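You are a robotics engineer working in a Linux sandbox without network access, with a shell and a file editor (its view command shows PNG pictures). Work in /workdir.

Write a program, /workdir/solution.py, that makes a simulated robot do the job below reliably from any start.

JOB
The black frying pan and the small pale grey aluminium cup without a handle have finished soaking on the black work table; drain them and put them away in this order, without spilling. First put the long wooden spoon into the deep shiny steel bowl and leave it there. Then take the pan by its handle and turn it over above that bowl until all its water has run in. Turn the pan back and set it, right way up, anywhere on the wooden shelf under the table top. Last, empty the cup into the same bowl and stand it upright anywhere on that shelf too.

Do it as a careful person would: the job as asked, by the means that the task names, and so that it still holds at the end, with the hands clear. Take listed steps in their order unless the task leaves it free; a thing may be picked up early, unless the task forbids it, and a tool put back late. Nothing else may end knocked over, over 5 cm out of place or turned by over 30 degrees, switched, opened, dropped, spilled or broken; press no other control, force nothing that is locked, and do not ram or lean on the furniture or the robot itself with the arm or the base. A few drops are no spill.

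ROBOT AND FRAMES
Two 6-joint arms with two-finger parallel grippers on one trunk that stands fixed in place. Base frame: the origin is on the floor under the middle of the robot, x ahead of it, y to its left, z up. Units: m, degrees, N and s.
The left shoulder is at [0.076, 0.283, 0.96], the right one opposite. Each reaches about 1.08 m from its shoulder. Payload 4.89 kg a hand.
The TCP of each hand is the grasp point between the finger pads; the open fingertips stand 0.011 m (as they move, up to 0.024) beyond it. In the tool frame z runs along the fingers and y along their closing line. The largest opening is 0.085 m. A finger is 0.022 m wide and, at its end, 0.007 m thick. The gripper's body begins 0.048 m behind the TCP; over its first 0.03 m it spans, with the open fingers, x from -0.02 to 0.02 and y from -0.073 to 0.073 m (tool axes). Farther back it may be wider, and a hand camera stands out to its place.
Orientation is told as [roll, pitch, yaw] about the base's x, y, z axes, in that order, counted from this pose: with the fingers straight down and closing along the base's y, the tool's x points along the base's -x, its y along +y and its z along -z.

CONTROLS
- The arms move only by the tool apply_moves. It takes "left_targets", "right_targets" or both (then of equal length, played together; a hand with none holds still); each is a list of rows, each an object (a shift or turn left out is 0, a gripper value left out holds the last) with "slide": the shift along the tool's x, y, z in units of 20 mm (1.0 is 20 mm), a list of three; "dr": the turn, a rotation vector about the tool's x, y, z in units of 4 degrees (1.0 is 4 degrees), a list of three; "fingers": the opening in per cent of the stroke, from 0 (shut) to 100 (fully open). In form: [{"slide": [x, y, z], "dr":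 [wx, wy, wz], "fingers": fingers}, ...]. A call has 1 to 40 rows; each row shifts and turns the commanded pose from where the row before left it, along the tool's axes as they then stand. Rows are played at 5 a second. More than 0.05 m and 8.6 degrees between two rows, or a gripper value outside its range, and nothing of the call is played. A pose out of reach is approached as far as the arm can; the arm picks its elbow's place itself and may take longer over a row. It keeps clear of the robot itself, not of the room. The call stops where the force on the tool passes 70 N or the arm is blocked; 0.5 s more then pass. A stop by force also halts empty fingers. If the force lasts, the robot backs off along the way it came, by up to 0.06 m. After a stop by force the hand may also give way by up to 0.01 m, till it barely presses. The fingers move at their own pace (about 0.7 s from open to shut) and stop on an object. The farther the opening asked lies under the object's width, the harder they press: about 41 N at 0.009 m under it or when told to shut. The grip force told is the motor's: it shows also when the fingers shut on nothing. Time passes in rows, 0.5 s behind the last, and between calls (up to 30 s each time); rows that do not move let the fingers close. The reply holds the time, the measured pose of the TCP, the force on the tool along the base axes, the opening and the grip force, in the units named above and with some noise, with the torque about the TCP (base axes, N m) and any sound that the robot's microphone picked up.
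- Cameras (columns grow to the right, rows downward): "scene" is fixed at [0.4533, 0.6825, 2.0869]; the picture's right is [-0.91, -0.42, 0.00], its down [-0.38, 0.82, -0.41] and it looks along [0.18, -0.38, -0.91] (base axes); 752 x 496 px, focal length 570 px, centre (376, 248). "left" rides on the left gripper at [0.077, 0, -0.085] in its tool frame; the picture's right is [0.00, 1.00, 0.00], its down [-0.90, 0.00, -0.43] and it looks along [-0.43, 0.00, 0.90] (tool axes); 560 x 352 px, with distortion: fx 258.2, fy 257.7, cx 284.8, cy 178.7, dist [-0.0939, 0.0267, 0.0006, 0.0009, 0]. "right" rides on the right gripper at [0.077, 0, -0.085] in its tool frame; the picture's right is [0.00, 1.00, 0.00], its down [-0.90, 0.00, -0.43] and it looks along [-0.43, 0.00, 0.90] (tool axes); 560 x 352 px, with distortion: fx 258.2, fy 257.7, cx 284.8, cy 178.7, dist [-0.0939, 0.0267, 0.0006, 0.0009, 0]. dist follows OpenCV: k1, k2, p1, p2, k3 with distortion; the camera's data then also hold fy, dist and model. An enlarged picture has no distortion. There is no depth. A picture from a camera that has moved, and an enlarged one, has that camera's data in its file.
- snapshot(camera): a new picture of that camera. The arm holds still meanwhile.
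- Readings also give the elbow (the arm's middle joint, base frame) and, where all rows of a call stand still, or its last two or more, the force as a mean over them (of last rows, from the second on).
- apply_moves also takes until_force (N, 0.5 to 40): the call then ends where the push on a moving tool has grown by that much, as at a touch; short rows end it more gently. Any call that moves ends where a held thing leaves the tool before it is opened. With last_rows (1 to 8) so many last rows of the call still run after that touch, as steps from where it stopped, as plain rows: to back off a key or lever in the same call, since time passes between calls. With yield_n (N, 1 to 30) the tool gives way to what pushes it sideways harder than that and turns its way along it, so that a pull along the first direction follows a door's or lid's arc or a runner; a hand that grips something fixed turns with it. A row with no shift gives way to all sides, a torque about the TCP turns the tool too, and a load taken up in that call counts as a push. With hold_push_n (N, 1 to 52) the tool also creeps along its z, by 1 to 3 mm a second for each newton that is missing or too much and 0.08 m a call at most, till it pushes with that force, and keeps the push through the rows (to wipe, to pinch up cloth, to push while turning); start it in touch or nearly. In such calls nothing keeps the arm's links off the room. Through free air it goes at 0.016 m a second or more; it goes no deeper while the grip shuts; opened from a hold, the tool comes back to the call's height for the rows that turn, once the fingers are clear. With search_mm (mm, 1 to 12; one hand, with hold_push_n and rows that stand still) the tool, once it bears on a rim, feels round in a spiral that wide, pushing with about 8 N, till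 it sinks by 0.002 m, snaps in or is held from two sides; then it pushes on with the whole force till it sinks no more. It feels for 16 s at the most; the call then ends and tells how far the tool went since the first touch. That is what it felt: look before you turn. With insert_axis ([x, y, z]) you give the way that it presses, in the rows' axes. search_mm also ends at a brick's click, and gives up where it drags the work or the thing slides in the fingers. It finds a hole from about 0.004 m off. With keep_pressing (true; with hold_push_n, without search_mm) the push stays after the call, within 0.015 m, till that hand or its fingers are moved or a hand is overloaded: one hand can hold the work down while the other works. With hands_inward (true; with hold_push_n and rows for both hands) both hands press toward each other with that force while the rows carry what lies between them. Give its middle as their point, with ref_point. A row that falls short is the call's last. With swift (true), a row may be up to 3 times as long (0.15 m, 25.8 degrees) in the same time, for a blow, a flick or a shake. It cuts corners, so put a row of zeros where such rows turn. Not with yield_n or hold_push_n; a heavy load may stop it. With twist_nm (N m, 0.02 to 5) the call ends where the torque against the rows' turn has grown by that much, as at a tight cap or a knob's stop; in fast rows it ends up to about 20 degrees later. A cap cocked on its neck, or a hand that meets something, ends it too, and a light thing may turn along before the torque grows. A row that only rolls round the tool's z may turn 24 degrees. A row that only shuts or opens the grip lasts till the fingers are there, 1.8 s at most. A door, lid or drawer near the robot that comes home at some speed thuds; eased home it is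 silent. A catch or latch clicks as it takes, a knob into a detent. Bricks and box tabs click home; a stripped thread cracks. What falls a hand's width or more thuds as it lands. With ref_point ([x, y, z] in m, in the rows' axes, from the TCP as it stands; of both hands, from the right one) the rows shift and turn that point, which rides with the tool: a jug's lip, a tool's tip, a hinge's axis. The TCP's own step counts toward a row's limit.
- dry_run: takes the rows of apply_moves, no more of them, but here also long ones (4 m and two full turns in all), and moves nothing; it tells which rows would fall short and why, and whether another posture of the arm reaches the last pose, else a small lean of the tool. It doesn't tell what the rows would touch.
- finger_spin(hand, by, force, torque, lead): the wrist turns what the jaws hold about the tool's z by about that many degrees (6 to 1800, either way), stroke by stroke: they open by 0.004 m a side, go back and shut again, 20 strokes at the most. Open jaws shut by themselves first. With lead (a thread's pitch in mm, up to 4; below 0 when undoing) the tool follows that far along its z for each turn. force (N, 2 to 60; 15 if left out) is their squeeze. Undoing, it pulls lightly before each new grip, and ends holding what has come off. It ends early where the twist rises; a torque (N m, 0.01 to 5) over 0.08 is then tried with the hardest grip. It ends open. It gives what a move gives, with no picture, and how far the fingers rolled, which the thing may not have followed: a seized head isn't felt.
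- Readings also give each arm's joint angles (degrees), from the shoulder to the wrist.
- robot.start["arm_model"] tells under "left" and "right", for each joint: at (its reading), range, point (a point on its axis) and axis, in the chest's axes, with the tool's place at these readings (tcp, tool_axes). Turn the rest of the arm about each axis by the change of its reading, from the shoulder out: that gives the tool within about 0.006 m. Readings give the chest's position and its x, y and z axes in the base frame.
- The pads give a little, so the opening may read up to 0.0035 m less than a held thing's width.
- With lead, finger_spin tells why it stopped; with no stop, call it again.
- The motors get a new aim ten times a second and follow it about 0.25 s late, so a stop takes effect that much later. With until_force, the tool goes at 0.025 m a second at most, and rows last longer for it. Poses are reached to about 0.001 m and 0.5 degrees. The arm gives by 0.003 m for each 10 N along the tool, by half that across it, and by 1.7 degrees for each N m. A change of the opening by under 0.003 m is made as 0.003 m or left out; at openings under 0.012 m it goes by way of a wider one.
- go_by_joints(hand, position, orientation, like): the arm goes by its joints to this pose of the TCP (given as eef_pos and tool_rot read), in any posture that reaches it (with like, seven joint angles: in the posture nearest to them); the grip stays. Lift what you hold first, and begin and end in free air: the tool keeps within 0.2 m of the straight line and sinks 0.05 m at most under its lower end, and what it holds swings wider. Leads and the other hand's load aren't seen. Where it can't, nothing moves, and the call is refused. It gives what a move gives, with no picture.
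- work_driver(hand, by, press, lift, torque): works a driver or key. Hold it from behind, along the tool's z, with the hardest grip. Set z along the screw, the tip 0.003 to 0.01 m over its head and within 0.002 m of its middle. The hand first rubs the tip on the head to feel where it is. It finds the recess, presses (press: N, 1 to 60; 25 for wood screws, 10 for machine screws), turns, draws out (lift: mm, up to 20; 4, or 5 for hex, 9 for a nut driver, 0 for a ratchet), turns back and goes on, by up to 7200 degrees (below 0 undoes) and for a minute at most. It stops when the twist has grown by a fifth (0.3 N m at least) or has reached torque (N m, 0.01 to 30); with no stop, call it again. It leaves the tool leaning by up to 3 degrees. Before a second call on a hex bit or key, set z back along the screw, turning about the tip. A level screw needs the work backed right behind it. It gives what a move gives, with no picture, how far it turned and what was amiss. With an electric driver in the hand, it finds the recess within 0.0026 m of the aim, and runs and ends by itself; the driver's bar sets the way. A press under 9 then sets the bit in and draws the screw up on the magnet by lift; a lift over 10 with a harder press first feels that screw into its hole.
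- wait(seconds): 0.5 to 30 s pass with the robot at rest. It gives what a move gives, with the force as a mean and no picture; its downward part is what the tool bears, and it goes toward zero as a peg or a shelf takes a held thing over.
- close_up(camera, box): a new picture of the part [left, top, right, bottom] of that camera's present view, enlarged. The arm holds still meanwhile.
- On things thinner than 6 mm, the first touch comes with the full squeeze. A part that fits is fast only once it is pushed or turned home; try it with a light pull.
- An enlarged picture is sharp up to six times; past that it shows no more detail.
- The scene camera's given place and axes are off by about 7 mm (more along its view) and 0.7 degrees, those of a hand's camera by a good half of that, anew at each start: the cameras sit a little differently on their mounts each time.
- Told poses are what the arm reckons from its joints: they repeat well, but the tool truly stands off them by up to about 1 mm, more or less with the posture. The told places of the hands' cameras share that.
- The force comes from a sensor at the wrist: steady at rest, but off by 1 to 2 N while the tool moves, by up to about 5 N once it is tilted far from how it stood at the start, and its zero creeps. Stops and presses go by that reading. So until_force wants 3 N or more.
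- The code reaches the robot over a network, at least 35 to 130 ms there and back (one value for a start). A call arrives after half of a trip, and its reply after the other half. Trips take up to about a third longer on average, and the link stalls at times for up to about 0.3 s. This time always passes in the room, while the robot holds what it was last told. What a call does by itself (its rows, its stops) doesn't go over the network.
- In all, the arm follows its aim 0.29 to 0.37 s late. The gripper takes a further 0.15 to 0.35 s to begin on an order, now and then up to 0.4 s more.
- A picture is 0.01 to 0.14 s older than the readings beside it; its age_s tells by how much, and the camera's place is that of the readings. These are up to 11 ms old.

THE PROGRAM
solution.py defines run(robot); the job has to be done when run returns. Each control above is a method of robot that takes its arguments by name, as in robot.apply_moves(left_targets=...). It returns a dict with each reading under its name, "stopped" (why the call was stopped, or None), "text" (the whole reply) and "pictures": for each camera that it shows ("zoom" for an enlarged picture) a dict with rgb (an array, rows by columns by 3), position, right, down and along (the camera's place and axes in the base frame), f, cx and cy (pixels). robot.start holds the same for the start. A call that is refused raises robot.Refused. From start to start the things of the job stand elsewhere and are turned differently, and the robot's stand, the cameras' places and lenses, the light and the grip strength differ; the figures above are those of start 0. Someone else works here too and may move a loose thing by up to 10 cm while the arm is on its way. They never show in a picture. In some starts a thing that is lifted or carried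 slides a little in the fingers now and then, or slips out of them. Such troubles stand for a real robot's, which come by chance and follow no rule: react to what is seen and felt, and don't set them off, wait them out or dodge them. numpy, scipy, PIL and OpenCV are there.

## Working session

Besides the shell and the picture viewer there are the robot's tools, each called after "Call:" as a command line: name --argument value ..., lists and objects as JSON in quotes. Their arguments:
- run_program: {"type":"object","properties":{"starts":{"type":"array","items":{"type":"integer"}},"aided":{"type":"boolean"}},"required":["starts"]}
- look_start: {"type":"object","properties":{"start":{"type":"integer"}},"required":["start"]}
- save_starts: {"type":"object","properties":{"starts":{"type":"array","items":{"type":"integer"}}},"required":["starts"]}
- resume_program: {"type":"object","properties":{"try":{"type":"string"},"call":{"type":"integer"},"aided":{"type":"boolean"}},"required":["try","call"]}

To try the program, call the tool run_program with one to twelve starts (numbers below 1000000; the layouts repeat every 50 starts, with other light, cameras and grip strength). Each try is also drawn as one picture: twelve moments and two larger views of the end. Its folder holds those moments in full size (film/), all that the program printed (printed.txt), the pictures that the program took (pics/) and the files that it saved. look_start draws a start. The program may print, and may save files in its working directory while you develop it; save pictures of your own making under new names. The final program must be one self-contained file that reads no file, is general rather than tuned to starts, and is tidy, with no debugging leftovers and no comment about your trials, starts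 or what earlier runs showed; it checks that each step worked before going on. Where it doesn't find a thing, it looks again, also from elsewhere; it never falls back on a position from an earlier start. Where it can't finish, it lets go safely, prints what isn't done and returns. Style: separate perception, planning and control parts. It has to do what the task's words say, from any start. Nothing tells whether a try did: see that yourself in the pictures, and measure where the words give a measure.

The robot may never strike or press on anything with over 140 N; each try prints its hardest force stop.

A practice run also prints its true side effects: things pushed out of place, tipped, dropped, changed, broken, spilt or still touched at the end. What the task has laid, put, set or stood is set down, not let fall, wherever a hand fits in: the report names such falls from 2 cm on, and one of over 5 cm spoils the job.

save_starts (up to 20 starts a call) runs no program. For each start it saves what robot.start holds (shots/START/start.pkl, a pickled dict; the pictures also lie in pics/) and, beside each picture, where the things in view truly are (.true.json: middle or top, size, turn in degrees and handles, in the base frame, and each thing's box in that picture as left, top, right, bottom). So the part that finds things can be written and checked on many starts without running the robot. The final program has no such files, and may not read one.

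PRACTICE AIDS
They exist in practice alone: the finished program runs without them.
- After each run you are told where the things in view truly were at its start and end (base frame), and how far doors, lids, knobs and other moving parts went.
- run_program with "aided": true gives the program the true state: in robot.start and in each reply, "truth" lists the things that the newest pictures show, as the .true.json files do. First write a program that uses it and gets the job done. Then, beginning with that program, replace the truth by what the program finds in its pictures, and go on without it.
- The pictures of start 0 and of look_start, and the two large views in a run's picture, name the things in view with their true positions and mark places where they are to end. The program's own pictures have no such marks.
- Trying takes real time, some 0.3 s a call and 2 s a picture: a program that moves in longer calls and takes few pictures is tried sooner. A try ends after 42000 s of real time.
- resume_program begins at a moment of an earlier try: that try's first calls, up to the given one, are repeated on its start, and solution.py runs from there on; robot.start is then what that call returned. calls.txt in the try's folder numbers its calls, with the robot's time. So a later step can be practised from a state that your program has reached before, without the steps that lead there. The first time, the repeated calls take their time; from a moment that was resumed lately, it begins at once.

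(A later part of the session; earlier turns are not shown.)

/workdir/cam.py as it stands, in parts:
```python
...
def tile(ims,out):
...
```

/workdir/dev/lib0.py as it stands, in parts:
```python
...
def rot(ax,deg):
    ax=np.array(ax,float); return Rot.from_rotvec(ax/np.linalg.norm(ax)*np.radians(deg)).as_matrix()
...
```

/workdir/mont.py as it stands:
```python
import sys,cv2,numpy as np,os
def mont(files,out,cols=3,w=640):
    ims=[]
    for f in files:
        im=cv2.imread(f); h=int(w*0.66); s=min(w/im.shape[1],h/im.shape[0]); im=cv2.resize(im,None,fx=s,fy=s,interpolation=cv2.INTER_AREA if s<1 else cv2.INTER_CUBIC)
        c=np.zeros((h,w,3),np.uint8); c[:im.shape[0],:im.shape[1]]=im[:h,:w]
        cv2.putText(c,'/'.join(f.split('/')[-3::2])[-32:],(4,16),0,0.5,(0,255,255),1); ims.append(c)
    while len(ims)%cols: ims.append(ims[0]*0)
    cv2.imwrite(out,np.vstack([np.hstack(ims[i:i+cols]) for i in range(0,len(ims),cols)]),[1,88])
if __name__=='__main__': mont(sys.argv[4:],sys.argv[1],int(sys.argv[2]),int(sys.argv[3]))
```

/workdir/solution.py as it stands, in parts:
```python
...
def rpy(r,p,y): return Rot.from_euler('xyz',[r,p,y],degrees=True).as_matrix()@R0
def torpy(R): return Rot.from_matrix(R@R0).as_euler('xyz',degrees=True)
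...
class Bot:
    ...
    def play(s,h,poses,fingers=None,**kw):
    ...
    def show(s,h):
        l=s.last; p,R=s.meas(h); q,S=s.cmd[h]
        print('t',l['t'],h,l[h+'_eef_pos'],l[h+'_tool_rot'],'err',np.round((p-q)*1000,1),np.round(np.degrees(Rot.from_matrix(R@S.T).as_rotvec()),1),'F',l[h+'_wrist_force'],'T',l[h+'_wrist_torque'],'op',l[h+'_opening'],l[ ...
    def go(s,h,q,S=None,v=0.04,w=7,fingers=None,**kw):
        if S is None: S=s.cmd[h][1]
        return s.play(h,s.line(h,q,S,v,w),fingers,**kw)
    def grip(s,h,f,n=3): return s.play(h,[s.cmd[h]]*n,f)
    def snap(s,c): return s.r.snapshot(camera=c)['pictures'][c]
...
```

```bash
cd /workdir; grep -E "^t [0-9]|frying pan \[|wooden spoon \[" runs/005_start0/printed.txt | cut -c1-260; head -1 runs/005_start0/printed.txt | cut -c1-1500
```

```text
t 3.5 left [0.7303, 0.5707, 1.0789] [0.0, 0.1, -90.0] err [-0.7  0.7 -1.1] [ 0.1  0.  -0. ] F [-0.7, 0.4, 1.0] T [-0.05, -0.11, 0.0] op 0.0431 0.1 q [-23.9, 25.4, 0.0, 68.0, 93.4, 90.1, -113.9] stop None []
t 5.3 left [0.7307, 0.5707, 0.9842] [0.0, 0.0, -90.0] err [-0.3  0.7 -0.8] [0. 0. 0.] F [-0.5, 0.5, 1.4] T [-0.07, -0.07, 0.01] op 0.0431 0.0 q [-23.9, 27.8, 0.0, 78.5, 106.3, 90.0, -113.9] stop None []
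t 7.4 left [0.7306, 0.5707, 0.9845] [0.0, 0.0, -90.0] err [-0.4  0.7 -0.5] [0. 0. 0.] F [-0.7, 0.6, 1.6] T [-0.07, -0.11, 0.01] op 0.012 41.1 q [-23.9, 27.7, 0.0, 78.5, 106.3, 90.0, -113.9] stop None []
t 9.4 left [0.7311, 0.5696, 1.1493] [0.0, 0.1, -90.0] err [ 0.1 -0.4 -0.7] [ 0.1  0.  -0. ] F [0.2, 0.8, 0.4] T [-0.05, 0.02, 0.0] op 0.012 41.1 q [-23.8, 25.9, 0.0, 56.9, 82.8, 90.1, -113.8] stop None []
t 12.2 left [0.6787, 0.2641, 1.2432] [0.0, 48.0, -90.0] err [-0.3 -0.1 -0.3] [-0.  0.  0.] F [0.6, 0.2, -0.1] T [-0.05, 0.07, 0.06] op 0.012 41.2 q [17.5, 31.3, 0.0, 41.8, 54.7, 135.1, -64.8] stop None []
t 14.8 left [0.6783, 0.2642, 1.1236] [0.0, 48.0, -89.9] err [-0.7 -0.   0.1] [0.  0.  0.1] F [1.2, 0.6, 0.4] T [-0.14, 0.12, 0.12] op 0.012 40.4 q [17.5, 28.7, 0.0, 63.5, 73.7, 135.1, -64.7] stop None []
t 17.2 left [0.6788, 0.2646, 1.0935] [0.0, 47.8, -89.9] err [-0.2  0.4  0. ] [-0.2 -0.   0.1] F [0.8, 0.8, 1.1] T [-0.19, 0.07, 0.08] op 0.0115 40.9 q [17.4, 29.0, 0.0, 67.4, 78.1, 135.0, -64.8] stop None []
t 19.3 left [0.6788, 0.2646, 1.0935] [0.0, 47.8, -89.9] err [-0.2  0.4  0. ] [-0.2 -0.   0.1] F [0.6, 0.8, 1.2] T [-0.22, 0.06, 0.07] op 0.0423 0.2 q [17.4, 29.0, 0.0, 67.4, 78.0, 135.0, -64.8] stop None []
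    wooden spoon [0.679, 0.214, 1.035] -90.0 44 [0.924, 1.145] {'handles': [[0.679, 0.258, 1.075]]}
    frying pan [0.818, 0.5, 0.971] 0.0 0 [0.928, 1.014] {'handles': [[0.977, 0.5, 0.992]]}
t 20.8 left [0.6787, 0.2049, 1.1469] [0.1, 47.8, -89.9] err [-0.3  0.1 -0.1] [-0.2 -0.1  0. ] F [0.5, 0.4, 0.2] T [-0.08, 0.06, 0.04] op 0.0423 0.0 q [22.0, 34.1, 0.0, 50.6, 62.3, 133.4, -58.9] stop None []
    wooden spoon [0.679, 0.214, 1.035] -90.0 44 [0.924, 1.145] {'handles': [[0.679, 0.258, 1.075]]}
    frying pan [0.818, 0.5, 0.971] 0.0 0 [0.928, 1.014] {'handles': [[0.977, 0.5, 0.992]]}
t 24.8 left [0.8495, 0.4999, 1.1204] [-0.2, -11.1, 0.2] err [-0.5 -0.1  0.4] [-0.2 -0.1  0.2] F [-0.3, 0.2, 0.1] T [-0.01, -0.07, 0.0] op 0.0512 0.0 q [-16.5, 35.4, 0.0, 49.7, 95.8, 86.8, -16.0] stop None []
t 26.4 left [0.8998, 0.4999, 1.0306] [-0.1, -11.1, 0.1] err [-0.2 -0.1  0.6] [-0.1 -0.1  0.1] F [-0.8, -0.5, 0.9] T [0.08, -0.1, 0.02] op 0.0512 0.1 q [-15.5, 44.1, 0.0, 48.1, 102.9, 87.0, -15.1] stop None []
t 27.8 left [0.9093, 0.5002, 0.9751] [-0.1, -11.1, 0.1] err [-0.7  0.2  0.1] [-0.1 -0.1  0.1] F [-0.8, 0.4, 1.1] T [-0.03, -0.09, 0.0] op 0.0512 0.0 q [-15.3, 46.7, 0.0, 51.7, 109.1, 87.0, -14.9] stop None []
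t 29.9 left [0.9095, 0.5003, 0.9753] [-0.1, -11.2, 0.1] err [-0.5  0.3  0.3] [-0.1 -0.2  0.1] F [-0.6, 0.2, 1.8] T [0.02, 0.05, -0.1] op 0.0241 41.0 q [-15.3, 46.7, 0.0, 51.6, 109.1, 87.0, -14.9] stop None []
t 31.4 left [0.9093, 0.5002, 0.9855] [-0.1, -11.4, 0.1] err [-0.7  0.2  0.5] [-0.1 -0.4  0.1] F [-1.9, 0.0, -4.1] T [0.01, -0.22, 0.0] op 0.0241 40.7 q [-15.3, 46.4, 0.0, 50.9, 108.2, 87.0, -14.9] stop None []
    wooden spoon [0.679, 0.214, 1.035] -90.0 44 [0.924, 1.145] {'handles': [[0.679, 0.258, 1.075]]}
    frying pan [0.818, 0.5, 0.978] 0.0 2 [0.926, 1.029] {'handles': [[0.977, 0.501, 1.005]]}
t 33.0 left [0.9098, 0.5006, 0.9949] [-0.1, -11.4, 0.1] err [-0.2  0.6 -0.1] [-0.1 -0.4  0.1] F [-1.5, -0.4, -4.4] T [0.08, -0.17, -0.01] op 0.0241 41.1 q [-15.3, 46.2, 0.0, 49.8, 107.0, 87.0, -14.9] stop None []
    wooden spoon [0.679, 0.214, 1.035] -90.0 44 [0.924, 1.145] {'handles': [[0.679, 0.258, 1.075]]}
    frying pan [0.818, 0.5, 0.984] 0.0 4 [0.925, 1.044] {'handles': [[0.976, 0.501, 1.017]]}
t 34.3 left [0.9102, 0.5006, 1.0045] [-0.1, -11.3, 0.1] err [ 0.2  0.6 -0.5] [-0.1 -0.3  0.1] F [-1.4, 0.4, -4.1] T [-0.04, -0.24, 0.0] op 0.0241 40.2 q [-15.3, 46.1, 0.0, 48.5, 105.5, 87.0, -14.9] stop None []
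    wooden spoon [0.679, 0.214, 1.035] -90.0 44 [0.924, 1.145] {'handles': [[0.679, 0.258, 1.075]]}
    frying pan [0.819, 0.5, 0.991] 0.0 6 [0.924, 1.059] {'handles': [[0.975, 0.501, 1.03]]}
t 35.9 left [0.9098, 0.5005, 1.0152] [0.1, -10.8, 0.1] err [-0.2  0.5  0.2] [0.1 0.2 0.1] F [-1.2, 0.3, -3.7] T [-0.03, -0.1, -0.01] op 0.0241 40.8 q [-15.2, 46.3, 0.0, 46.5, 103.3, 87.3, -14.8] stop None []
    wooden spoon [0.679, 0.214, 1.035] -90.0 44 [0.924, 1.145] {'handles': [[0.679, 0.258, 1.075]]}
    frying pan [0.819, 0.5, 0.999] 0.0 9 [0.921, 1.076] {'handles': [[0.974, 0.501, 1.043]]}
t 37.4 left [0.91, 0.5003, 1.0251] [0.2, -10.9, 0.1] err [0.  0.3 0.1] [0.2 0.1 0.1] F [-0.6, 0.1, -3.7] T [0.0, -0.15, 0.01] op 0.0241 41.0 q [-15.2, 46.2, 0.0, 45.2, 102.0, 87.3, -14.8] stop None []
    wooden spoon [0.679, 0.214, 1.035] -90.0 44 [0.924, 1.145] {'handles': [[0.679, 0.258, 1.075]]}
    frying pan [0.82, 0.5, 1.005] 0.0 11 [0.92, 1.091] {'handles': [[0.973, 0.501, 1.056]]}
    wooden spoon [0.679, 0.214, 1.035] -90.0 44 [0.924, 1.145] {'handles': [[0.679, 0.258, 1.075]]}
    frying pan [0.82, 0.5, 1.005] 0.0 11 [0.92, 1.091] {'handles': [[0.973, 0.501, 1.056]]}
[{'name': 'wooden spoon', 'centre': [0.731, 0.5, 0.984], 'size': [0.299, 0.048, 0.016], 'yaw': -90.0, 'tilt': 12, 'foot_top_z': [0.969, 0.999], 'handles': [[0.732, 0.559, 0.983]]}, {'name': 'deep steel bowl', 'centre': [0.679, 0.142, 0.978], 'size': [0.17, 0.17, 0.101], 'yaw': 111.0, 'tilt': 0, 'foot_top_z': [0.928, 1.029]}, {'name': 'frying pan', 'centre': [0.818, 0.5, 0.971], 'size': [0.456, 0.28, 0.086], 'yaw': 0.0, 'tilt': 0, 'foot_top_z': [0.928, 1.014], 'handles': [[0.977, 0.5, 0.992]]}, {'name': 'aluminium cup', 'centre': [0.671, -0.114, 0.968], 'size': [0.084, 0.084, 0.08], 'yaw': -49.0, 'tilt': 0, 'foot_top_z':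 [0.928, 1.008]}]
```

View /workdir/runs/005_start0/film.png

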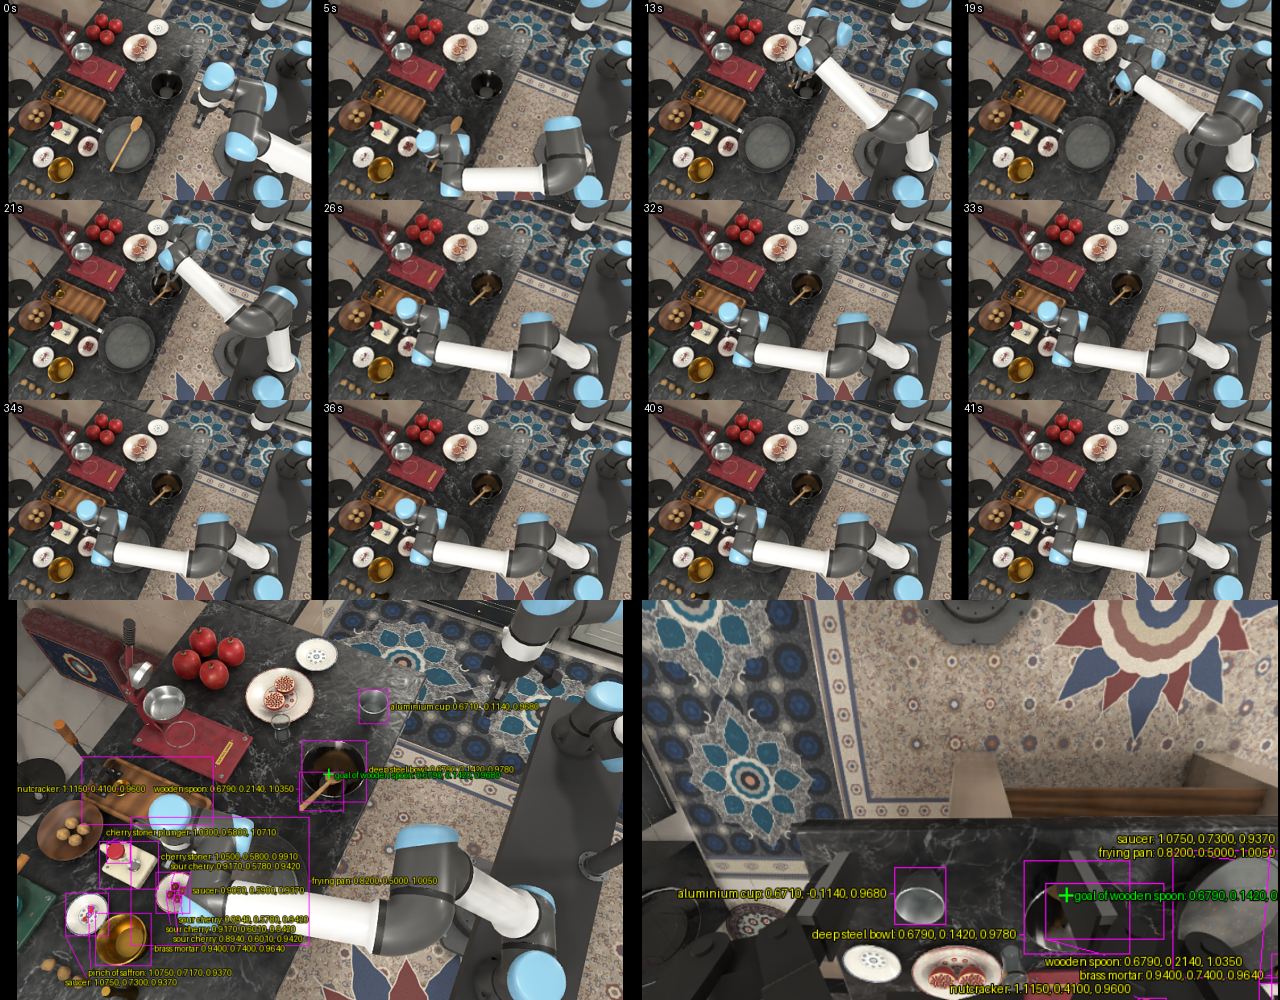

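```bash
cd /workdir; cat > dev/kin.py <<'E'
class Arm:
    J=[0,1,3,4,5,6]
    def __init__(s,start,h):
        m=start['arm_model'][h]; s.h=h
        c=np.array(start['chest position']); A=np.array(start['chest axes']).T
        s.q0=np.array(m['at'])[s.J]; s.rng=np.array(m['range'])[s.J]
        s.pt=np.array(m['point'])[s.J]@A.T+c; ax=np.array(m['axis'])[s.J]@A.T; s.ax=ax/np.linalg.norm(ax,axis=1)[:,None]
        s.tcp=A@np.array(m['tcp'])+c; s.Rt=A@np.array(m['tool_axes']).T
    def fk(s,q):
        R=np.eye(3); t=np.zeros(3); P=[];X=[]
        Rs=Rot.from_rotvec(s.ax*np.radians(np.array(q)-s.q0)[:,None]).as_matrix()
        for i in range(6):
            P.append(R@s.pt[i]+t); X.append(R@s.ax[i])
            t=t+R@(s.pt[i]-Rs[i]@s.pt[i]); R=R@Rs[i]
        return R@s.tcp+t,R@s.Rt,np.array(P),np.array(X)
    def ik(s,p,S,q,n=40):
        q=np.array(q,float)
        for _ in range(n):
            t,R,P,X=s.fk(q); e=np.r_[p-t,0.3*Rot.from_matrix(S@R.T).as_rotvec()]
            if np.linalg.norm(e)<2e-4: return q
            Jm=np.vstack([np.cross(X,t-P).T,0.3*X.T]); d=np.degrees(Jm.T@np.linalg.solve(Jm@Jm.T+1e-5*np.eye(6),e))
            q+=d*min(1,20/np.abs(d).max())
        return None
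    def all_ik(s,p,S,N=40):
        rs=np.random.RandomState(0); out=[]
        for _ in range(N):
            q=s.ik(np.array(p),S,rs.uniform(s.rng[:,0],s.rng[:,1]),80)
            if q is None: continue
            mid=s.rng.mean(1); q=(q-mid+180)%360-180+mid
            if not any(np.abs(q-o).max()<1 for o in out): out.append(q)
        return out
    def inrange(s,q): return bool(np.all(q>=s.rng[:,0]) and np.all(q<=s.rng[:,1]))
def q7(q): return [float(q[0]),float(q[1]),0.0]+[float(a) for a in q[2:]]
def q6(l): return np.array(l)[[0,1,3,4,5,6]]
def truth(b,names=('pan','spoon','bowl','cup')):
    for t in b.last.get('truth',[]):
        if t['name'].split()[-1] in names: print('   ',t['name'],t.get('centre'),t.get('yaw'),t.get('tilt'),t.get('foot_top_z'),t.get('handles'))
def vgrasp(handle_yaw,psi,slope=11,camup=True):
    h=rot([0,0,1],handle_yaw)@rot([0,1,0],-slope)
    u=-h[:,0]; n=h[:,2]; t=rot(n,psi)@u
    y=n if camup else -n
    return np.c_[np.cross(y,t),y,t]
E
cat dev/lib0.py dev/kin.py > devlib.py; python3 -c "
from devlib import *
np.set_printoptions(precision=3,suppress=True,linewidth=150)
st=pickle.load(open('shots/0/start.pkl','rb')); A=Arm(st,'left')
print(A.fk(q6([-40.6, 34.9, 0.0, 153.2, 211.7, 71.1, -36.5]))[0])
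for name,c,z in(('table',(0.68,0.72),0.928),('table2',(0.68,0.92),0.928),('tableccw',(0.68,0.5),0.928),('shelf',(0.85,0.3),0.425),('shelf',(0.85,0.5),0.425)):
  for hy,psi in((135,45),(150,45),(150,90),(180,45)):
    p=np.array([c[0]+0.18*np.cos(np.radians(hy)),c[1]+0.18*np.sin(np.radians(hy)),z+0.052])
    print(name,c,hy,psi,p)
    for q in A.all_ik(p,vgrasp(hy,psi)):
        if q[2]>0 and abs(q[0])<100: print('    ',q.round(),A.inrange(q),'elbow',A.fk(q)[2][2],'w1',A.fk(q)[2][3])
"
```

```text
[0.48  0.5   0.751]
table (0.68, 0.72) 135 45 [0.553 0.847 0.98 ]
     [-75.  29.  97.   9. -17.  56.] True elbow [0.12  0.616 1.333] w1 [0.202 0.922 1.102]
     [ -75.   40.  116.  220.   17. -124.] True elbow [0.138 0.684 1.283] w1 [0.178 0.834 0.923]
     [ -75.  149.  244.   96.   17. -124.] False elbow [0.123 0.628 0.595] w1 [0.179 0.834 0.923]
     [-75. 121. 263. 267. -17.  56.] False elbow [0.161 0.771 0.742] w1 [0.202 0.922 1.102]
table (0.68, 0.72) 150 45 [0.524 0.81  0.98 ]
     [-74.  15. 117.  27. -32.  70.] True elbow [0.097 0.524 1.371] w1 [0.178 0.805 1.109]
     [ -74.   38.  129.  242.   32. -110.] True elbow [0.138 0.667 1.297] w1 [0.164 0.757 0.916]
     [-74. 124. 243. 263. -32.  70.] False elbow [0.164 0.755 0.721] w1 [0.178 0.805 1.109]
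     [ -74.  157.  231.  103.   32. -110.] False elbow [0.113 0.579 0.57 ] w1 [0.164 0.757 0.916]
table (0.68, 0.72) 150 90 [0.524 0.81  0.98 ]
     [ -48.   14.  124.   48. -102.   79.] True elbow [0.134 0.491 1.372] w1 [0.309 0.685 1.08 ]
     [ -48.   44.  126.  260.  102. -101.] True elbow [0.263 0.634 1.266] w1 [0.309 0.685 0.88 ]
     [ -48.  161.  234.  125.  102. -101.] False elbow [0.158 0.518 0.559] w1 [0.309 0.685 0.88 ]
table (0.68, 0.72) 180 45 [0.5  0.72 0.98]
     [-52.   0. 134.  36. -84.  81.] True elbow [0.067 0.417 1.385] w1 [0.241 0.638 1.112]
     [-52.  36. 143. 261.  84. -99.] True elbow [0.219 0.61  1.305] w1 [0.224 0.617 0.914]
     [-52. 165. 217. 104.  84. -99.] False elbow [0.134 0.502 0.55 ] w1 [0.224 0.617 0.914]
     [-52. 123. 226. 252. -84.  81.] False elbow [0.285 0.694 0.726] w1 [0.241 0.638 1.112]
table2 (0.68, 0.92) 135 45 [0.553 1.047 0.98 ]
     [-79.  54.  53. -18. -13.  48.] True elbow [0.13  0.757 1.21 ] w1 [0.199 1.125 1.094]
     [ -79.   52.   85.  192.   13. -132.] True elbow [0.129 0.75  1.219] w1 [0.177 1.011 0.931]
table2 (0.68, 0.92) 150 45 [0.524 1.01  0.98 ]
     [-80.  36.  84.  13. -27.  67.] True elbow [0.112 0.664 1.304] w1 [0.174 0.998 1.108]
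     [ -80.   48.   99.  220.   27. -113.] True elbow [0.124 0.728 1.245] w1 [0.163 0.939 0.917]
     [ -80.  141.  261.  115.   27. -113.] False elbow [0.115 0.679 0.628] w1 [0.163 0.939 0.917]
table2 (0.68, 0.92) 150 90 [0.524 1.01  0.98 ]
     [-63.  28. 103.  41. -87.  79.] True elbow [0.156 0.593 1.336] w1 [0.29  0.858 1.08 ]
     [ -63.   50.  105.  244.   87. -101.] True elbow [0.213 0.707 1.234] w1 [0.29  0.858 0.88 ]
     [ -63.  148.  256.  134.   87. -101.] False elbow [0.167 0.615 0.598] w1 [0.29  0.858 0.88 ]
     [-63. 125. 257. -68. -87.  79.] False elbow [0.224 0.727 0.716] w1 [0.29  0.858 1.08 ]
table2 (0.68, 0.92) 180 45 [0.5  0.92 0.98]
     [-69.  17. 114.  32. -67.  79.] True elbow [0.111 0.531 1.367] w1 [0.219 0.808 1.112]
     [ -69.   40.  123.  244.   67. -101.] True elbow [0.165 0.67  1.287] w1 [0.208 0.781 0.914]
     [-69. 124. 246. 271. -67.  79.] False elbow [0.195 0.747 0.725] w1 [0.219 0.808 1.112]
tableccw (0.68, 0.5) 135 45 [0.553 0.627 0.98 ]
     [-63.   6. 128.  28. -28.  67.] True elbow [0.087 0.457 1.383] w1 [0.212 0.707 1.109]
     [ -63.   35.  141.  250.   28. -113.] True elbow [0.176 0.635 1.308] w1 [0.187 0.656 0.917]
     [ -63.  163.  219.   95.   28. -113.] False elbow [0.121 0.526 0.553] w1 [0.186 0.656 0.917]
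     [-63. 125. 232. 250. -28.  67.] False elbow [0.223 0.728 0.717] w1 [0.212 0.707 1.109]
tableccw (0.68, 0.5) 150 45 [0.524 0.59  0.98 ]
     [-56.  -6. 140.  34. -50.  76.] True elbow [0.04  0.376 1.382] w1 [0.198 0.611 1.111]
     [ -56.   36.  151.  267.   50. -104.] True elbow [0.206 0.624 1.303] w1 [0.178 0.582 0.914]
     [-56. 121. 220. 241. -50.  76.] False elbow [0.269 0.718 0.741] w1 [0.198 0.611 1.111]
     [ -56.  170.  209.   98.   50. -104.] False elbow [0.109 0.48  0.542] w1 [0.178 0.582 0.914]
tableccw (0.68, 0.5) 150 90 [0.524 0.59  0.98 ]
     [ -16.    9.  131.   50. -134.   79.] True elbow [0.125 0.431 1.38 ] w1 [0.368 0.502 1.08 ]
     [ -16.   43.  133.  266.  134. -101.] True elbow [0.34  0.494 1.271] w1 [0.367 0.502 0.88 ]
     [ -16.  130.  229.  269. -134.   79.] False elbow [0.376 0.505 0.688] w1 [0.368 0.502 1.08 ]
tableccw (0.68, 0.5) 180 45 [0.5  0.5  0.98]
     [  -9.   -1.  136.   35. -126.   88.] True elbow [0.051 0.411 1.385] w1 [0.328 0.457 1.111]
     [ -9.  36. 146. 262. 126. -92.] True elbow [0.305 0.453 1.306] w1 [0.295 0.451 0.914]
shelf (0.85, 0.3) 135 45 [0.723 0.427 0.477]
     [-19.  85.  97.  83. -72.  80.] True elbow [0.462 0.552 1.001] w1 [0.455 0.55  0.609]
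     [ -19.  112.   69.  263.   72. -100.] True elbow [0.435 0.543 0.803] w1 [0.428 0.54  0.411]
shelf (0.85, 0.3) 150 45 [0.694 0.39  0.477]
     [  -6.   85.   98.   85. -100.   84.] True elbow [0.482 0.455 1.   ] w1 [0.464 0.453 0.609]
     [ -6. 112.  71. 265. 100. -96.] True elbow [0.453 0.452 0.802] w1 [0.437 0.451 0.411]
shelf (0.85, 0.3) 150 90 [0.694 0.39  0.477]
     [  11.   92.   70.   71. -161.   79.] True elbow [0.475 0.329 0.949] w1 [0.598 0.305 0.577]
     [  11.  126.   22.  238.  161. -101.] False elbow [0.396 0.345 0.711] w1 [0.598 0.305 0.377]
shelf (0.85, 0.3) 180 45 [0.67  0.3   0.477]
     [  19.   87.   75.   55. -153.   98.] True elbow [0.46  0.277 0.979] w1 [0.571 0.239 0.605]
     [ 19. 113.  54. 239. 153. -82.] False elbow [0.429 0.287 0.796] w1 [0.514 0.259 0.414]
shelf (0.85, 0.5) 135 45 [0.723 0.627 0.477]
     [-42.  85.  88.  73. -49.  75.] True elbow [0.377 0.7   0.997] w1 [0.41  0.731 0.608]
     [ -42.  112.   63.  254.   49. -105.] True elbow [0.356 0.681 0.801] w1 [0.384 0.707 0.411]
shelf (0.85, 0.5) 150 45 [0.694 0.59  0.477]
     [-34.  85.  98.  84. -72.  80.] True elbow [0.417 0.647 1.   ] w1 [0.405 0.639 0.609]
     [ -34.  112.   70.  264.   72. -100.] True elbow [0.393 0.632 0.802] w1 [0.381 0.624 0.411]
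shelf (0.85, 0.5) 150 90 [0.694 0.59  0.477]
     [ -11.   90.   80.   79. -139.   79.] True elbow [0.479 0.492 0.962] w1 [0.55  0.505 0.577]
     [ -11.  120.   41.  251.  139. -101.] False elbow [0.423 0.481 0.747] w1 [0.549 0.505 0.377]
shelf (0.85, 0.5) 180 45 [0.67  0.5   0.477]
     [  -6.   85.   92.   76. -129.   89.] True elbow [0.482 0.454 0.999] w1 [0.507 0.457 0.608]
     [ -6. 112.  66. 257. 129. -91.] True elbow [0.454 0.452 0.803] w1 [0.472 0.453 0.411]
```

```bash
cd /workdir; sed -n 12,22p runs/005_start0/calls.txt; cat > dev/e3.py <<'E'
def look(b,c='scene'):
    b.last=b.r.snapshot(camera=c); truth(b,('pan',))
def joints(b,h,p,R,like=None):
    kw={} if like is None else {'like':q7(like)}
    b.last=b.r.go_by_joints(hand=h,position=[float(a) for a in p],orientation=torpy(R).tolist(),**kw); b.cmd[h]=(np.array(p,float),R); b.show(h)
def run(robot):
    b=Bot(robot)
    b.go('left',[0.7,0.4,1.25],rpy(0,0,0),fingers=60)
    b.go('left',[0.75,0.5,1.2],rpy(0,0,90))
    R=rpy(0,-11,0)@rot([0,0,1],180)
    b.go('left',[0.85,0.5,1.12],R)
    b.go('left',[0.90,0.5,1.03],R,v=0.03)
    b.go('left',[0.91,0.5,0.977],R,v=0.02); b.snap('left')
    b.grip('left',0)
    key=np.array([[0.73,0.5,0,-11],[0.68,0.53,0,-11],[0.68,0.62,-20,-8],[0.68,0.72,-45,0],[0.68,0.74,-90,0],[0.68,0.74,-210,0]])
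    for a,c in zip(key[:-1],key[1:]):
        n=int(max(np.hypot(*(c-a)[:2])/0.01,abs(c[2]-a[2])/4)); ps=[]
        for k in range(1,n+1):
            x,y,th,pi=a+(c-a)*k/n; Z=rot([0,0,1],th)
            ps.append((np.array([x,y,0.981])+Z@[0.18,0,0],Z@rpy(0,pi,0)@rot([0,0,1],180)))
        b.play('left',ps); look(b)
    p,R=b.cmd['left']; b.go('left',p-[0,0,0.004]); b.grip('left',70); b.go('left',p+[0,0,0.15]); look(b); b.snap('left')
    hy=150; c=np.array([0.68,0.74,0.98]); g=c+rot([0,0,1],hy)@[0.19,0,0]
    S=vgrasp(hy,90,camup=False); print(S)
    A=Arm(robot.start,'left') if 'arm_model' in robot.start else None
    joints(b,'left',g-0.14*S[:,2]+[0,0,0.15],S,[-48,14,124,48,-102,-101])
    b.go('left',g-0.12*S[:,2],S,fingers=100); look(b,'left')
E
cat devlib.py dev/e3.py > solution.py
```

```text
12 17.3 s snapshot
13 19.3 s apply_moves
14 19.4 s snapshot
15 20.8 s apply_moves
16 21.0 s snapshot
17 24.8 s apply_moves
18 26.4 s apply_moves
19 27.8 s apply_moves
20 27.9 s snapshot
21 29.9 s apply_moves
22 30.0 s snapshot
```

```bash
cd /workdir; sed -i 's/S=vgrasp(hy,90,camup=False)/S=vgrasp(hy,90,camup=True)/; s/\[-48,14,124,48,-102,-101\]/[-48,14,124,48,-102,79]/' dev/e3.py; cat devlib.py dev/e3.py > solution.py
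```

```text
(no output)
```

Call:
resume_program --try "005_start0" --call 16 --aided true

```text
start 0: the program ran to its end; ended at 66 s after 25 calls; force stops 0; side effects: spilled 5 ml or g; something was spilt; picture: runs/006_start0/film.png
truly, at the start (base frame, m): wooden spoon middle [0.731, 0.5, 0.984], turned -90.0 degrees; deep steel bowl middle [0.679, 0.142, 0.978], turned 111.0 degrees; frying pan middle [0.818, 0.5, 0.971], turned 0.0 degrees; aluminium cup middle [0.671, -0.114, 0.968], turned -49.0 degrees
truly, at the end (base frame, m): wooden spoon middle [0.679, 0.214, 1.035], turned -90.0 degrees; deep steel bowl middle [0.679, 0.142, 0.978], turned 112.0 degrees; frying pan middle [0.605, 0.787, 0.971], turned 152.0 degrees; aluminium cup middle [0.671, -0.114, 0.968], turned -49.0 degrees; brass pestle middle [0.875, 0.835, 0.998], turned -90.0 degrees
truly, parts that move: cherry stoner plunger slides from 0 (shut) to 22 (open) mm: -0 at the start, -0 to -0 on the way, -0 at the end
8, 0.5581, 0.9822] [0.0, 7.8, 160.4] err [ 0.7 -0.3  1.2] [0.1 0.2 0.4] F [-0.6, -1.5, -3.9] T [0.03, -0.28, 0.37] op 0.0241 40.8 q [-21.1, 40.6, 0.0, 59.8, 106.3, 84.9, 139.5] stop None []
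    frying pan [0.762, 0.588, 0.974] -18.0 1 [0.927, 1.021] [[0.913, 0.538, 0.997]]
t 43.8 left [0.8079, 0.593, 0.9823] [0.4, -0.3, 135.2] err [0.6 0.3 1.3] [-0.1  0.5  0.2] F [-0.9, -1.0, -3.9] T [-0.17, -0.27, 0.37] op 0.0241 40.8 q [-23.0, 39.6, 0.0, 59.5, 98.6, 90.2, 112.1] stop None []
    frying pan [0.741, 0.657, 0.975] -44.0 1 [0.927, 1.023] [[0.856, 0.548, 0.999]]
t 47.2 left [0.6802, 0.5604, 0.9827] [0.5, -0.1, 90.2] err [0.2 0.4 1.7] [0.1 0.5 0.2] F [-1.6, 0.4, -2.2] T [-0.1, 0.04, 0.38] op 0.0241 41.0 q [-24.8, 21.3, 0.0, 88.2, 109.0, 90.3, 65.4] stop None []
    frying pan [0.678, 0.653, 0.975] -88.0 1 [0.927, 1.023] [[0.682, 0.494, 0.999]]
t 54.1 left [0.5241, 0.8314, 0.9832] [-0.1, 0.6, -29.6] err [-0.   1.4  2.2] [0.2 0.6 0.4] F [-0.4, 1.7, -3.3] T [0.02, -0.09, 0.37] op 0.0241 40.5 q [-53.8, 19.1, 0.0, 91.2, 110.1, 90.5, -83.5] stop None []
    frying pan [0.606, 0.787, 0.975] 152.0 1 [0.927, 1.024] [[0.466, 0.863, 1.0]]
t 55.3 left [0.5239, 0.8319, 0.9806] [0.1, 0.2, -29.6] err [-0.2  1.9  3.6] [0.2 0.1 0.4] F [-1.4, 1.6, -2.1] T [0.01, -0.33, 0.33] op 0.0241 40.8 q [-54.0, 19.1, 0.0, 91.7, 110.8, 90.2, -83.6] stop None []
t 57.3 left [0.5236, 0.8309, 0.9801] [0.1, 0.2, -30.1] err [-0.5  0.9  3.1] [ 0.2  0.1 -0.1] F [-1.1, 0.0, 0.7] T [0.0, -0.16, 0.01] op 0.0596 0.1 q [-54.0, 19.0, 0.0, 91.9, 111.0, 90.2, -84.1] stop None []
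t 58.9 left [0.524, 0.8307, 1.1334] [0.1, 0.2, -30.1] err [-0.1  0.7  2.4] [ 0.2  0.1 -0.1] F [-0.1, 0.6, 0.5] T [-0.08, -0.02, 0.01] op 0.0596 0.0 q [-53.9, 15.4, 0.0, 73.8, 89.3, 90.2, -84.0] stop None []
    frying pan [0.605, 0.787, 0.971] 152.0 0 [0.928, 1.014] [[0.464, 0.862, 0.992]]
[[-8.50114078e-01  1.65245437e-01  5.00000000e-01]
 [ 4.90813592e-01 -9.54044977e-02  8.66025404e-01]
 [ 1.90808995e-01  9.81627183e-01  1.09517169e-17]]
t 64.0 left [0.4452, 0.7133, 1.1296] [90.0, 10.9, -30.0] err [-0.3 -0.5 -0.4] [-0.1 -0.1 -0. ] F [0.9, 0.2, 0.1] T [0.03, -0.01, 0.02] op 0.0596 0.0 q [-46.5, -17.1, 0.0, 127.5, 20.4, -103.6, 79.1] stop None []
t 65.5 left [0.4559, 0.7311, 0.9801] [90.1, 10.9, -29.9] err [0.4 0.  0.1] [ 0.  -0.1  0.1] F [1.5, -1.0, 0.1] T [0.0, 0.0, 0.18] op 0.0851 0.0 q [-47.4, 1.9, 0.0, 139.2, 51.2, -102.7, 79.0] stop None []
    frying pan [0.605, 0.787, 0.971] 152.0 0 [0.928, 1.014] [[0.464, 0.862, 0.992]]
```

```bash
cd /workdir; head -14 runs/006_start0/printed.txt | cut -c1-230; tail -5 runs/006_start0/calls.txt; ls runs/006_start0/pics;  python3 mont.py v/a.jpg 2 900 $(ls runs/006_start0/pics/*.png | tail -4)
```

```text
t 24.8 left [0.7004, 0.3994, 1.2507] [0.1, 0.1, -0.3] err [ 0.4 -0.6  0.7] [ 0.1  0.1 -0.3] F [-0.1, 0.3, 0.3] T [-0.03, -0.04, 0.01] op 0.0512 0.0 q [-10.1, 22.3, 0.0, 46.9, 69.0, 90.2, -10.4] stop None []
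t 28.2 left [0.7504, 0.4997, 1.2015] [0.0, 0.1, 90.0] err [ 0.4 -0.3  1.5] [-0.1 -0.  -0. ] F [-0.7, -0.2, 0.6] T [0.02, -0.1, 0.01] op 0.0512 0.1 q [-17.7, 29.1, 0.0, 44.3, 73.4, 89.9, 72.3] stop None []
t 31.6 left [0.8508, 0.4992, 1.121] [-0.1, 11.1, 180.0] err [ 0.8 -0.8  1. ] [ 0.1 -0.1  0. ] F [-0.6, 0.1, 1.0] T [0.0, -0.06, 0.0] op 0.0512 0.0 q [-16.4, 35.6, 0.0, 49.3, 95.6, 87.0, 163.9] stop None []
t 33.2 left [0.9008, 0.4997, 1.0316] [-0.1, 10.9, 179.9] err [ 0.8 -0.3  1.6] [ 0.1  0.1 -0.1] F [-0.4, 0.0, 1.2] T [0.01, -0.04, 0.01] op 0.0512 0.1 q [-15.4, 44.4, 0.0, 47.4, 102.3, 87.2, 164.8] stop None []
t 34.6 left [0.9105, 0.4999, 0.9779] [-0.1, 10.9, 179.9] err [ 0.5 -0.1  0.9] [ 0.1  0.1 -0.1] F [-0.1, -0.2, 1.2] T [0.05, 0.02, 0.0] op 0.0512 0.0 q [-15.2, 47.0, 0.0, 50.7, 108.2, 87.2, 165.0] stop None []
t 36.7 left [0.9104, 0.4998, 0.9782] [-0.1, 10.9, 179.9] err [ 0.4 -0.2  1.2] [ 0.1  0.1 -0.1] F [0.3, 0.6, 1.0] T [-0.35, -0.01, -0.04] op 0.0241 40.6 q [-15.2, 47.0, 0.0, 50.7, 108.2, 87.2, 165.0] stop None []
t 38.5 left [0.861, 0.5301, 0.9823] [-0.1, 11.0, 179.9] err [1.  0.1 1.3] [ 0.1 -0.  -0.1] F [0.7, -0.8, -3.5] T [-0.03, -0.27, 0.2] op 0.0241 40.6 q [-18.4, 39.5, 0.0, 63.2, 113.2, 86.7, 161.9] stop None []
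    frying pan [0.769, 0.529, 0.974] 1.0 1 [0.927, 1.02] [[0.928, 0.531, 0.997]]
t 41.1 left [0.8498, 0.5581, 0.9822] [0.0, 7.8, 160.4] err [ 0.7 -0.3  1.2] [0.1 0.2 0.4] F [-0.6, -1.5, -3.9] T [0.03, -0.28, 0.37] op 0.0241 40.8 q [-21.1, 40.6, 0.0, 59.8, 106.3, 84.9, 139.5] stop None []
    frying pan [0.762, 0.588, 0.974] -18.0 1 [0.927, 1.021] [[0.913, 0.538, 0.997]]
t 43.8 left [0.8079, 0.593, 0.9823] [0.4, -0.3, 135.2] err [0.6 0.3 1.3] [-0.1  0.5  0.2] F [-0.9, -1.0, -3.9] T [-0.17, -0.27, 0.37] op 0.0241 40.8 q [-23.0, 39.6, 0.0, 59.5, 98.6, 90.2, 112.1] stop None []
    frying pan [0.741, 0.657, 0.975] -44.0 1 [0.927, 1.023] [[0.856, 0.548, 0.999]]
t 47.2 left [0.6802, 0.5604, 0.9827] [0.5, -0.1, 90.2] err [0.2 0.4 1.7] [0.1 0.5 0.2] F [-1.6, 0.4, -2.2] T [-0.1, 0.04, 0.38] op 0.0241 41.0 q [-24.8, 21.3, 0.0, 88.2, 109.0, 90.3, 65.4] stop None []
    frying pan [0.678, 0.653, 0.975] -88.0 1 [0.927, 1.023] [[0.682, 0.494, 0.999]]
37 59.0 s snapshot
38 59.2 s snapshot
39 64.0 s go_by_joints
40 65.5 s apply_moves
41 65.7 s snapshot
020_scene.json
020_scene.png
028_left.json
028_left.png
031_scene.json
031_scene.png
033_scene.json
033_scene.png
035_scene.json
035_scene.png
037_scene.json
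037_scene.png
040_scene.json
040_scene.png
044_scene.json
044_scene.png
045_left.json
045_left.png
049_left.json
049_left.png
```

View /workdir/v/a.jpg

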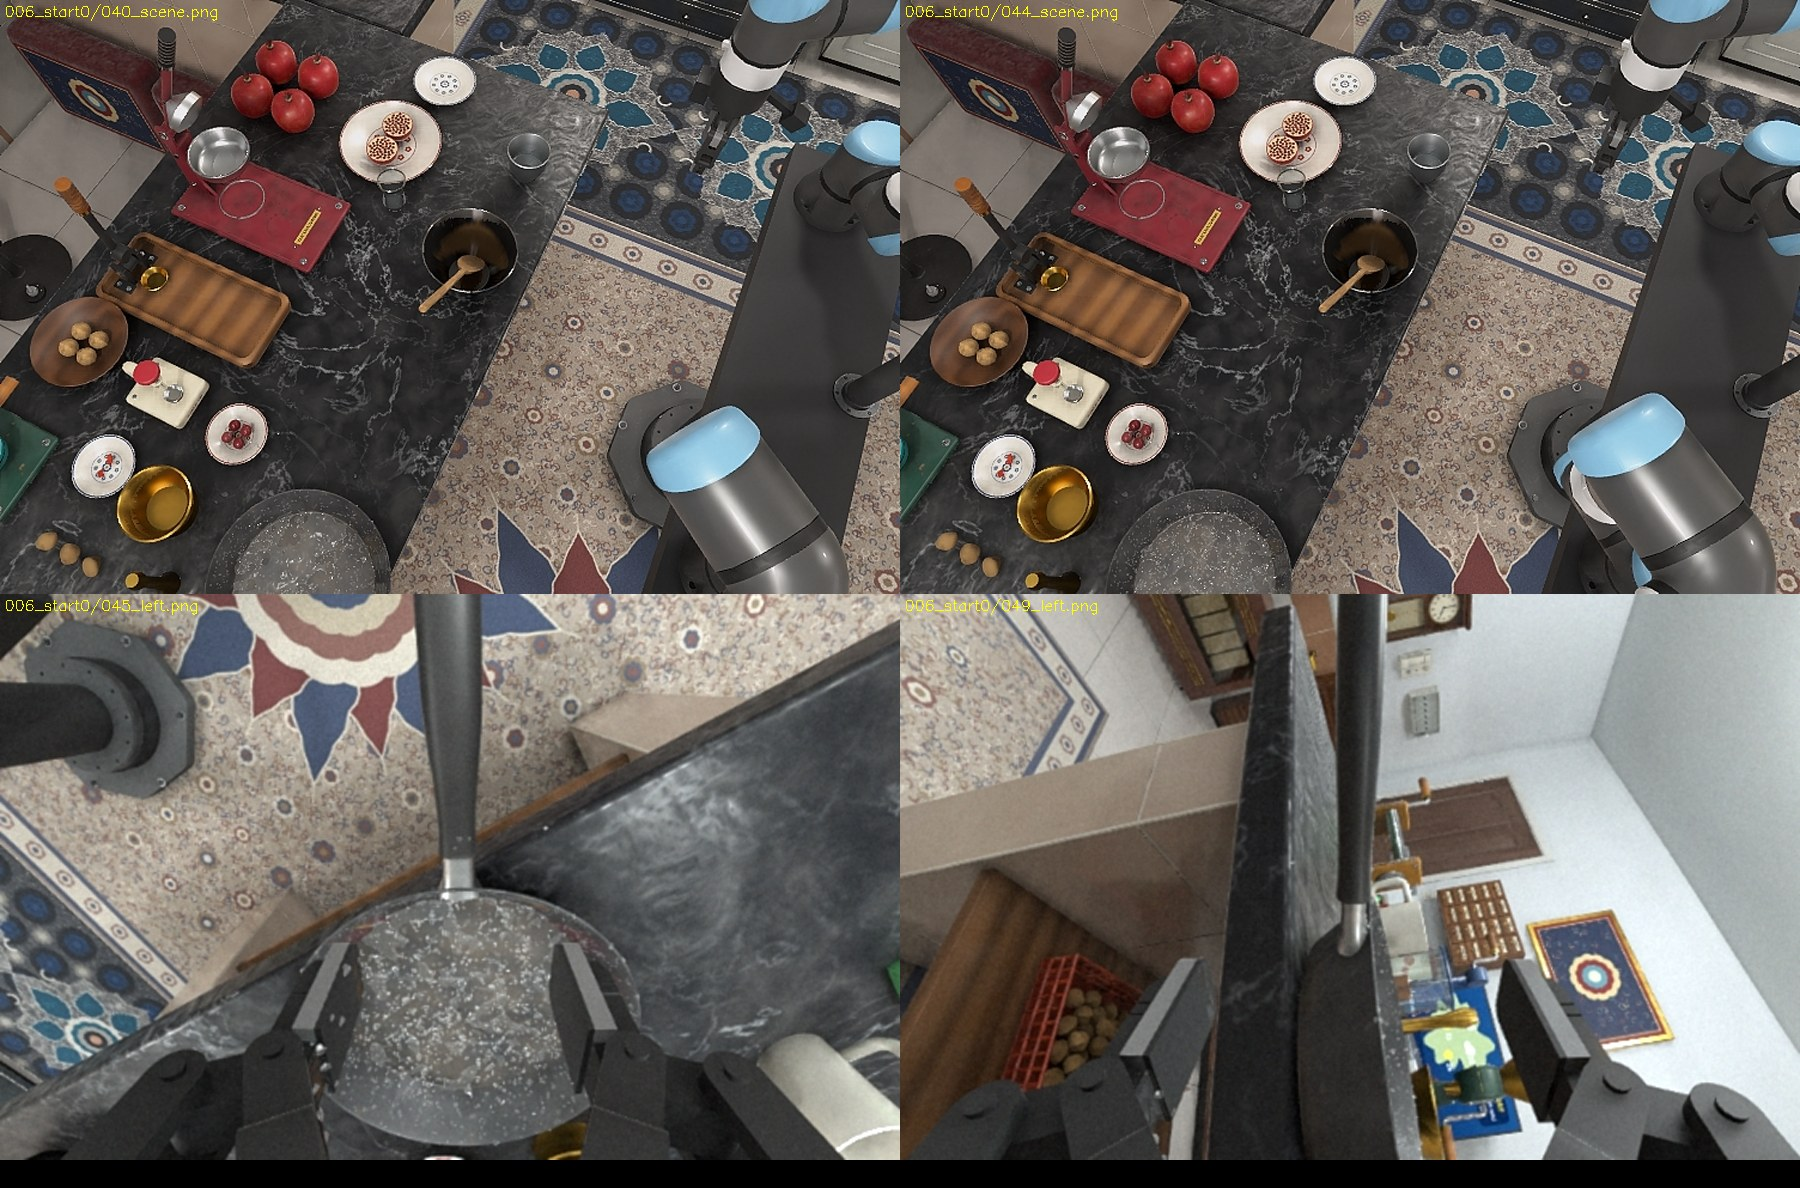

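```bash
cd /workdir; ls runs/006_start0/film runs/005_start0/pics | tr '\n' ' '; python3 -c "
import cv2,numpy as np,glob
from cam import tile
P='runs/006_start0/pics/'
ims=[cv2.resize(cv2.imread(P+f'{n:03d}_scene.png')[260:496,160:420],None,fx=2,fy=2,interpolation=cv2.INTER_CUBIC) for n in (31,33,35,37)]
f=sorted(glob.glob('runs/005_start0/pics/*left.png'))
tile([ims[:3],[ims[3],cv2.imread(f[-1]),cv2.imread(P+'028_left.png')]],'v/a.jpg')"
```

```text
runs/005_start0/pics: 000_left.json 000_left.png 000_right.json 000_right.png 000_scene.json 000_scene.png 004_left.json 004_left.png 007_left.json 007_left.png 010_left.json 010_left.png 011_scene.json 011_scene.png 014_left.json 014_left.png 017_left.json 017_left.png 019_scene.json 019_scene.png 024_left.json 024_left.png 026_left.json 026_left.png 029_scene.json 029_scene.png 031_scene.json 031_scene.png 033_scene.json 033_scene.png 035_scene.json 035_scene.png 037_scene.json 037_scene.png 038_left.json 038_left.png 040_scene.json 040_scene.png  runs/006_start0/film: 00_0s.png 01_5s.png 02_17s.png 03_21s.png 04_28s.png 05_39s.png 06_41s.png 07_47s.png 08_54s.png 09_54s.png 10_66s.png 11_66s.png 
```

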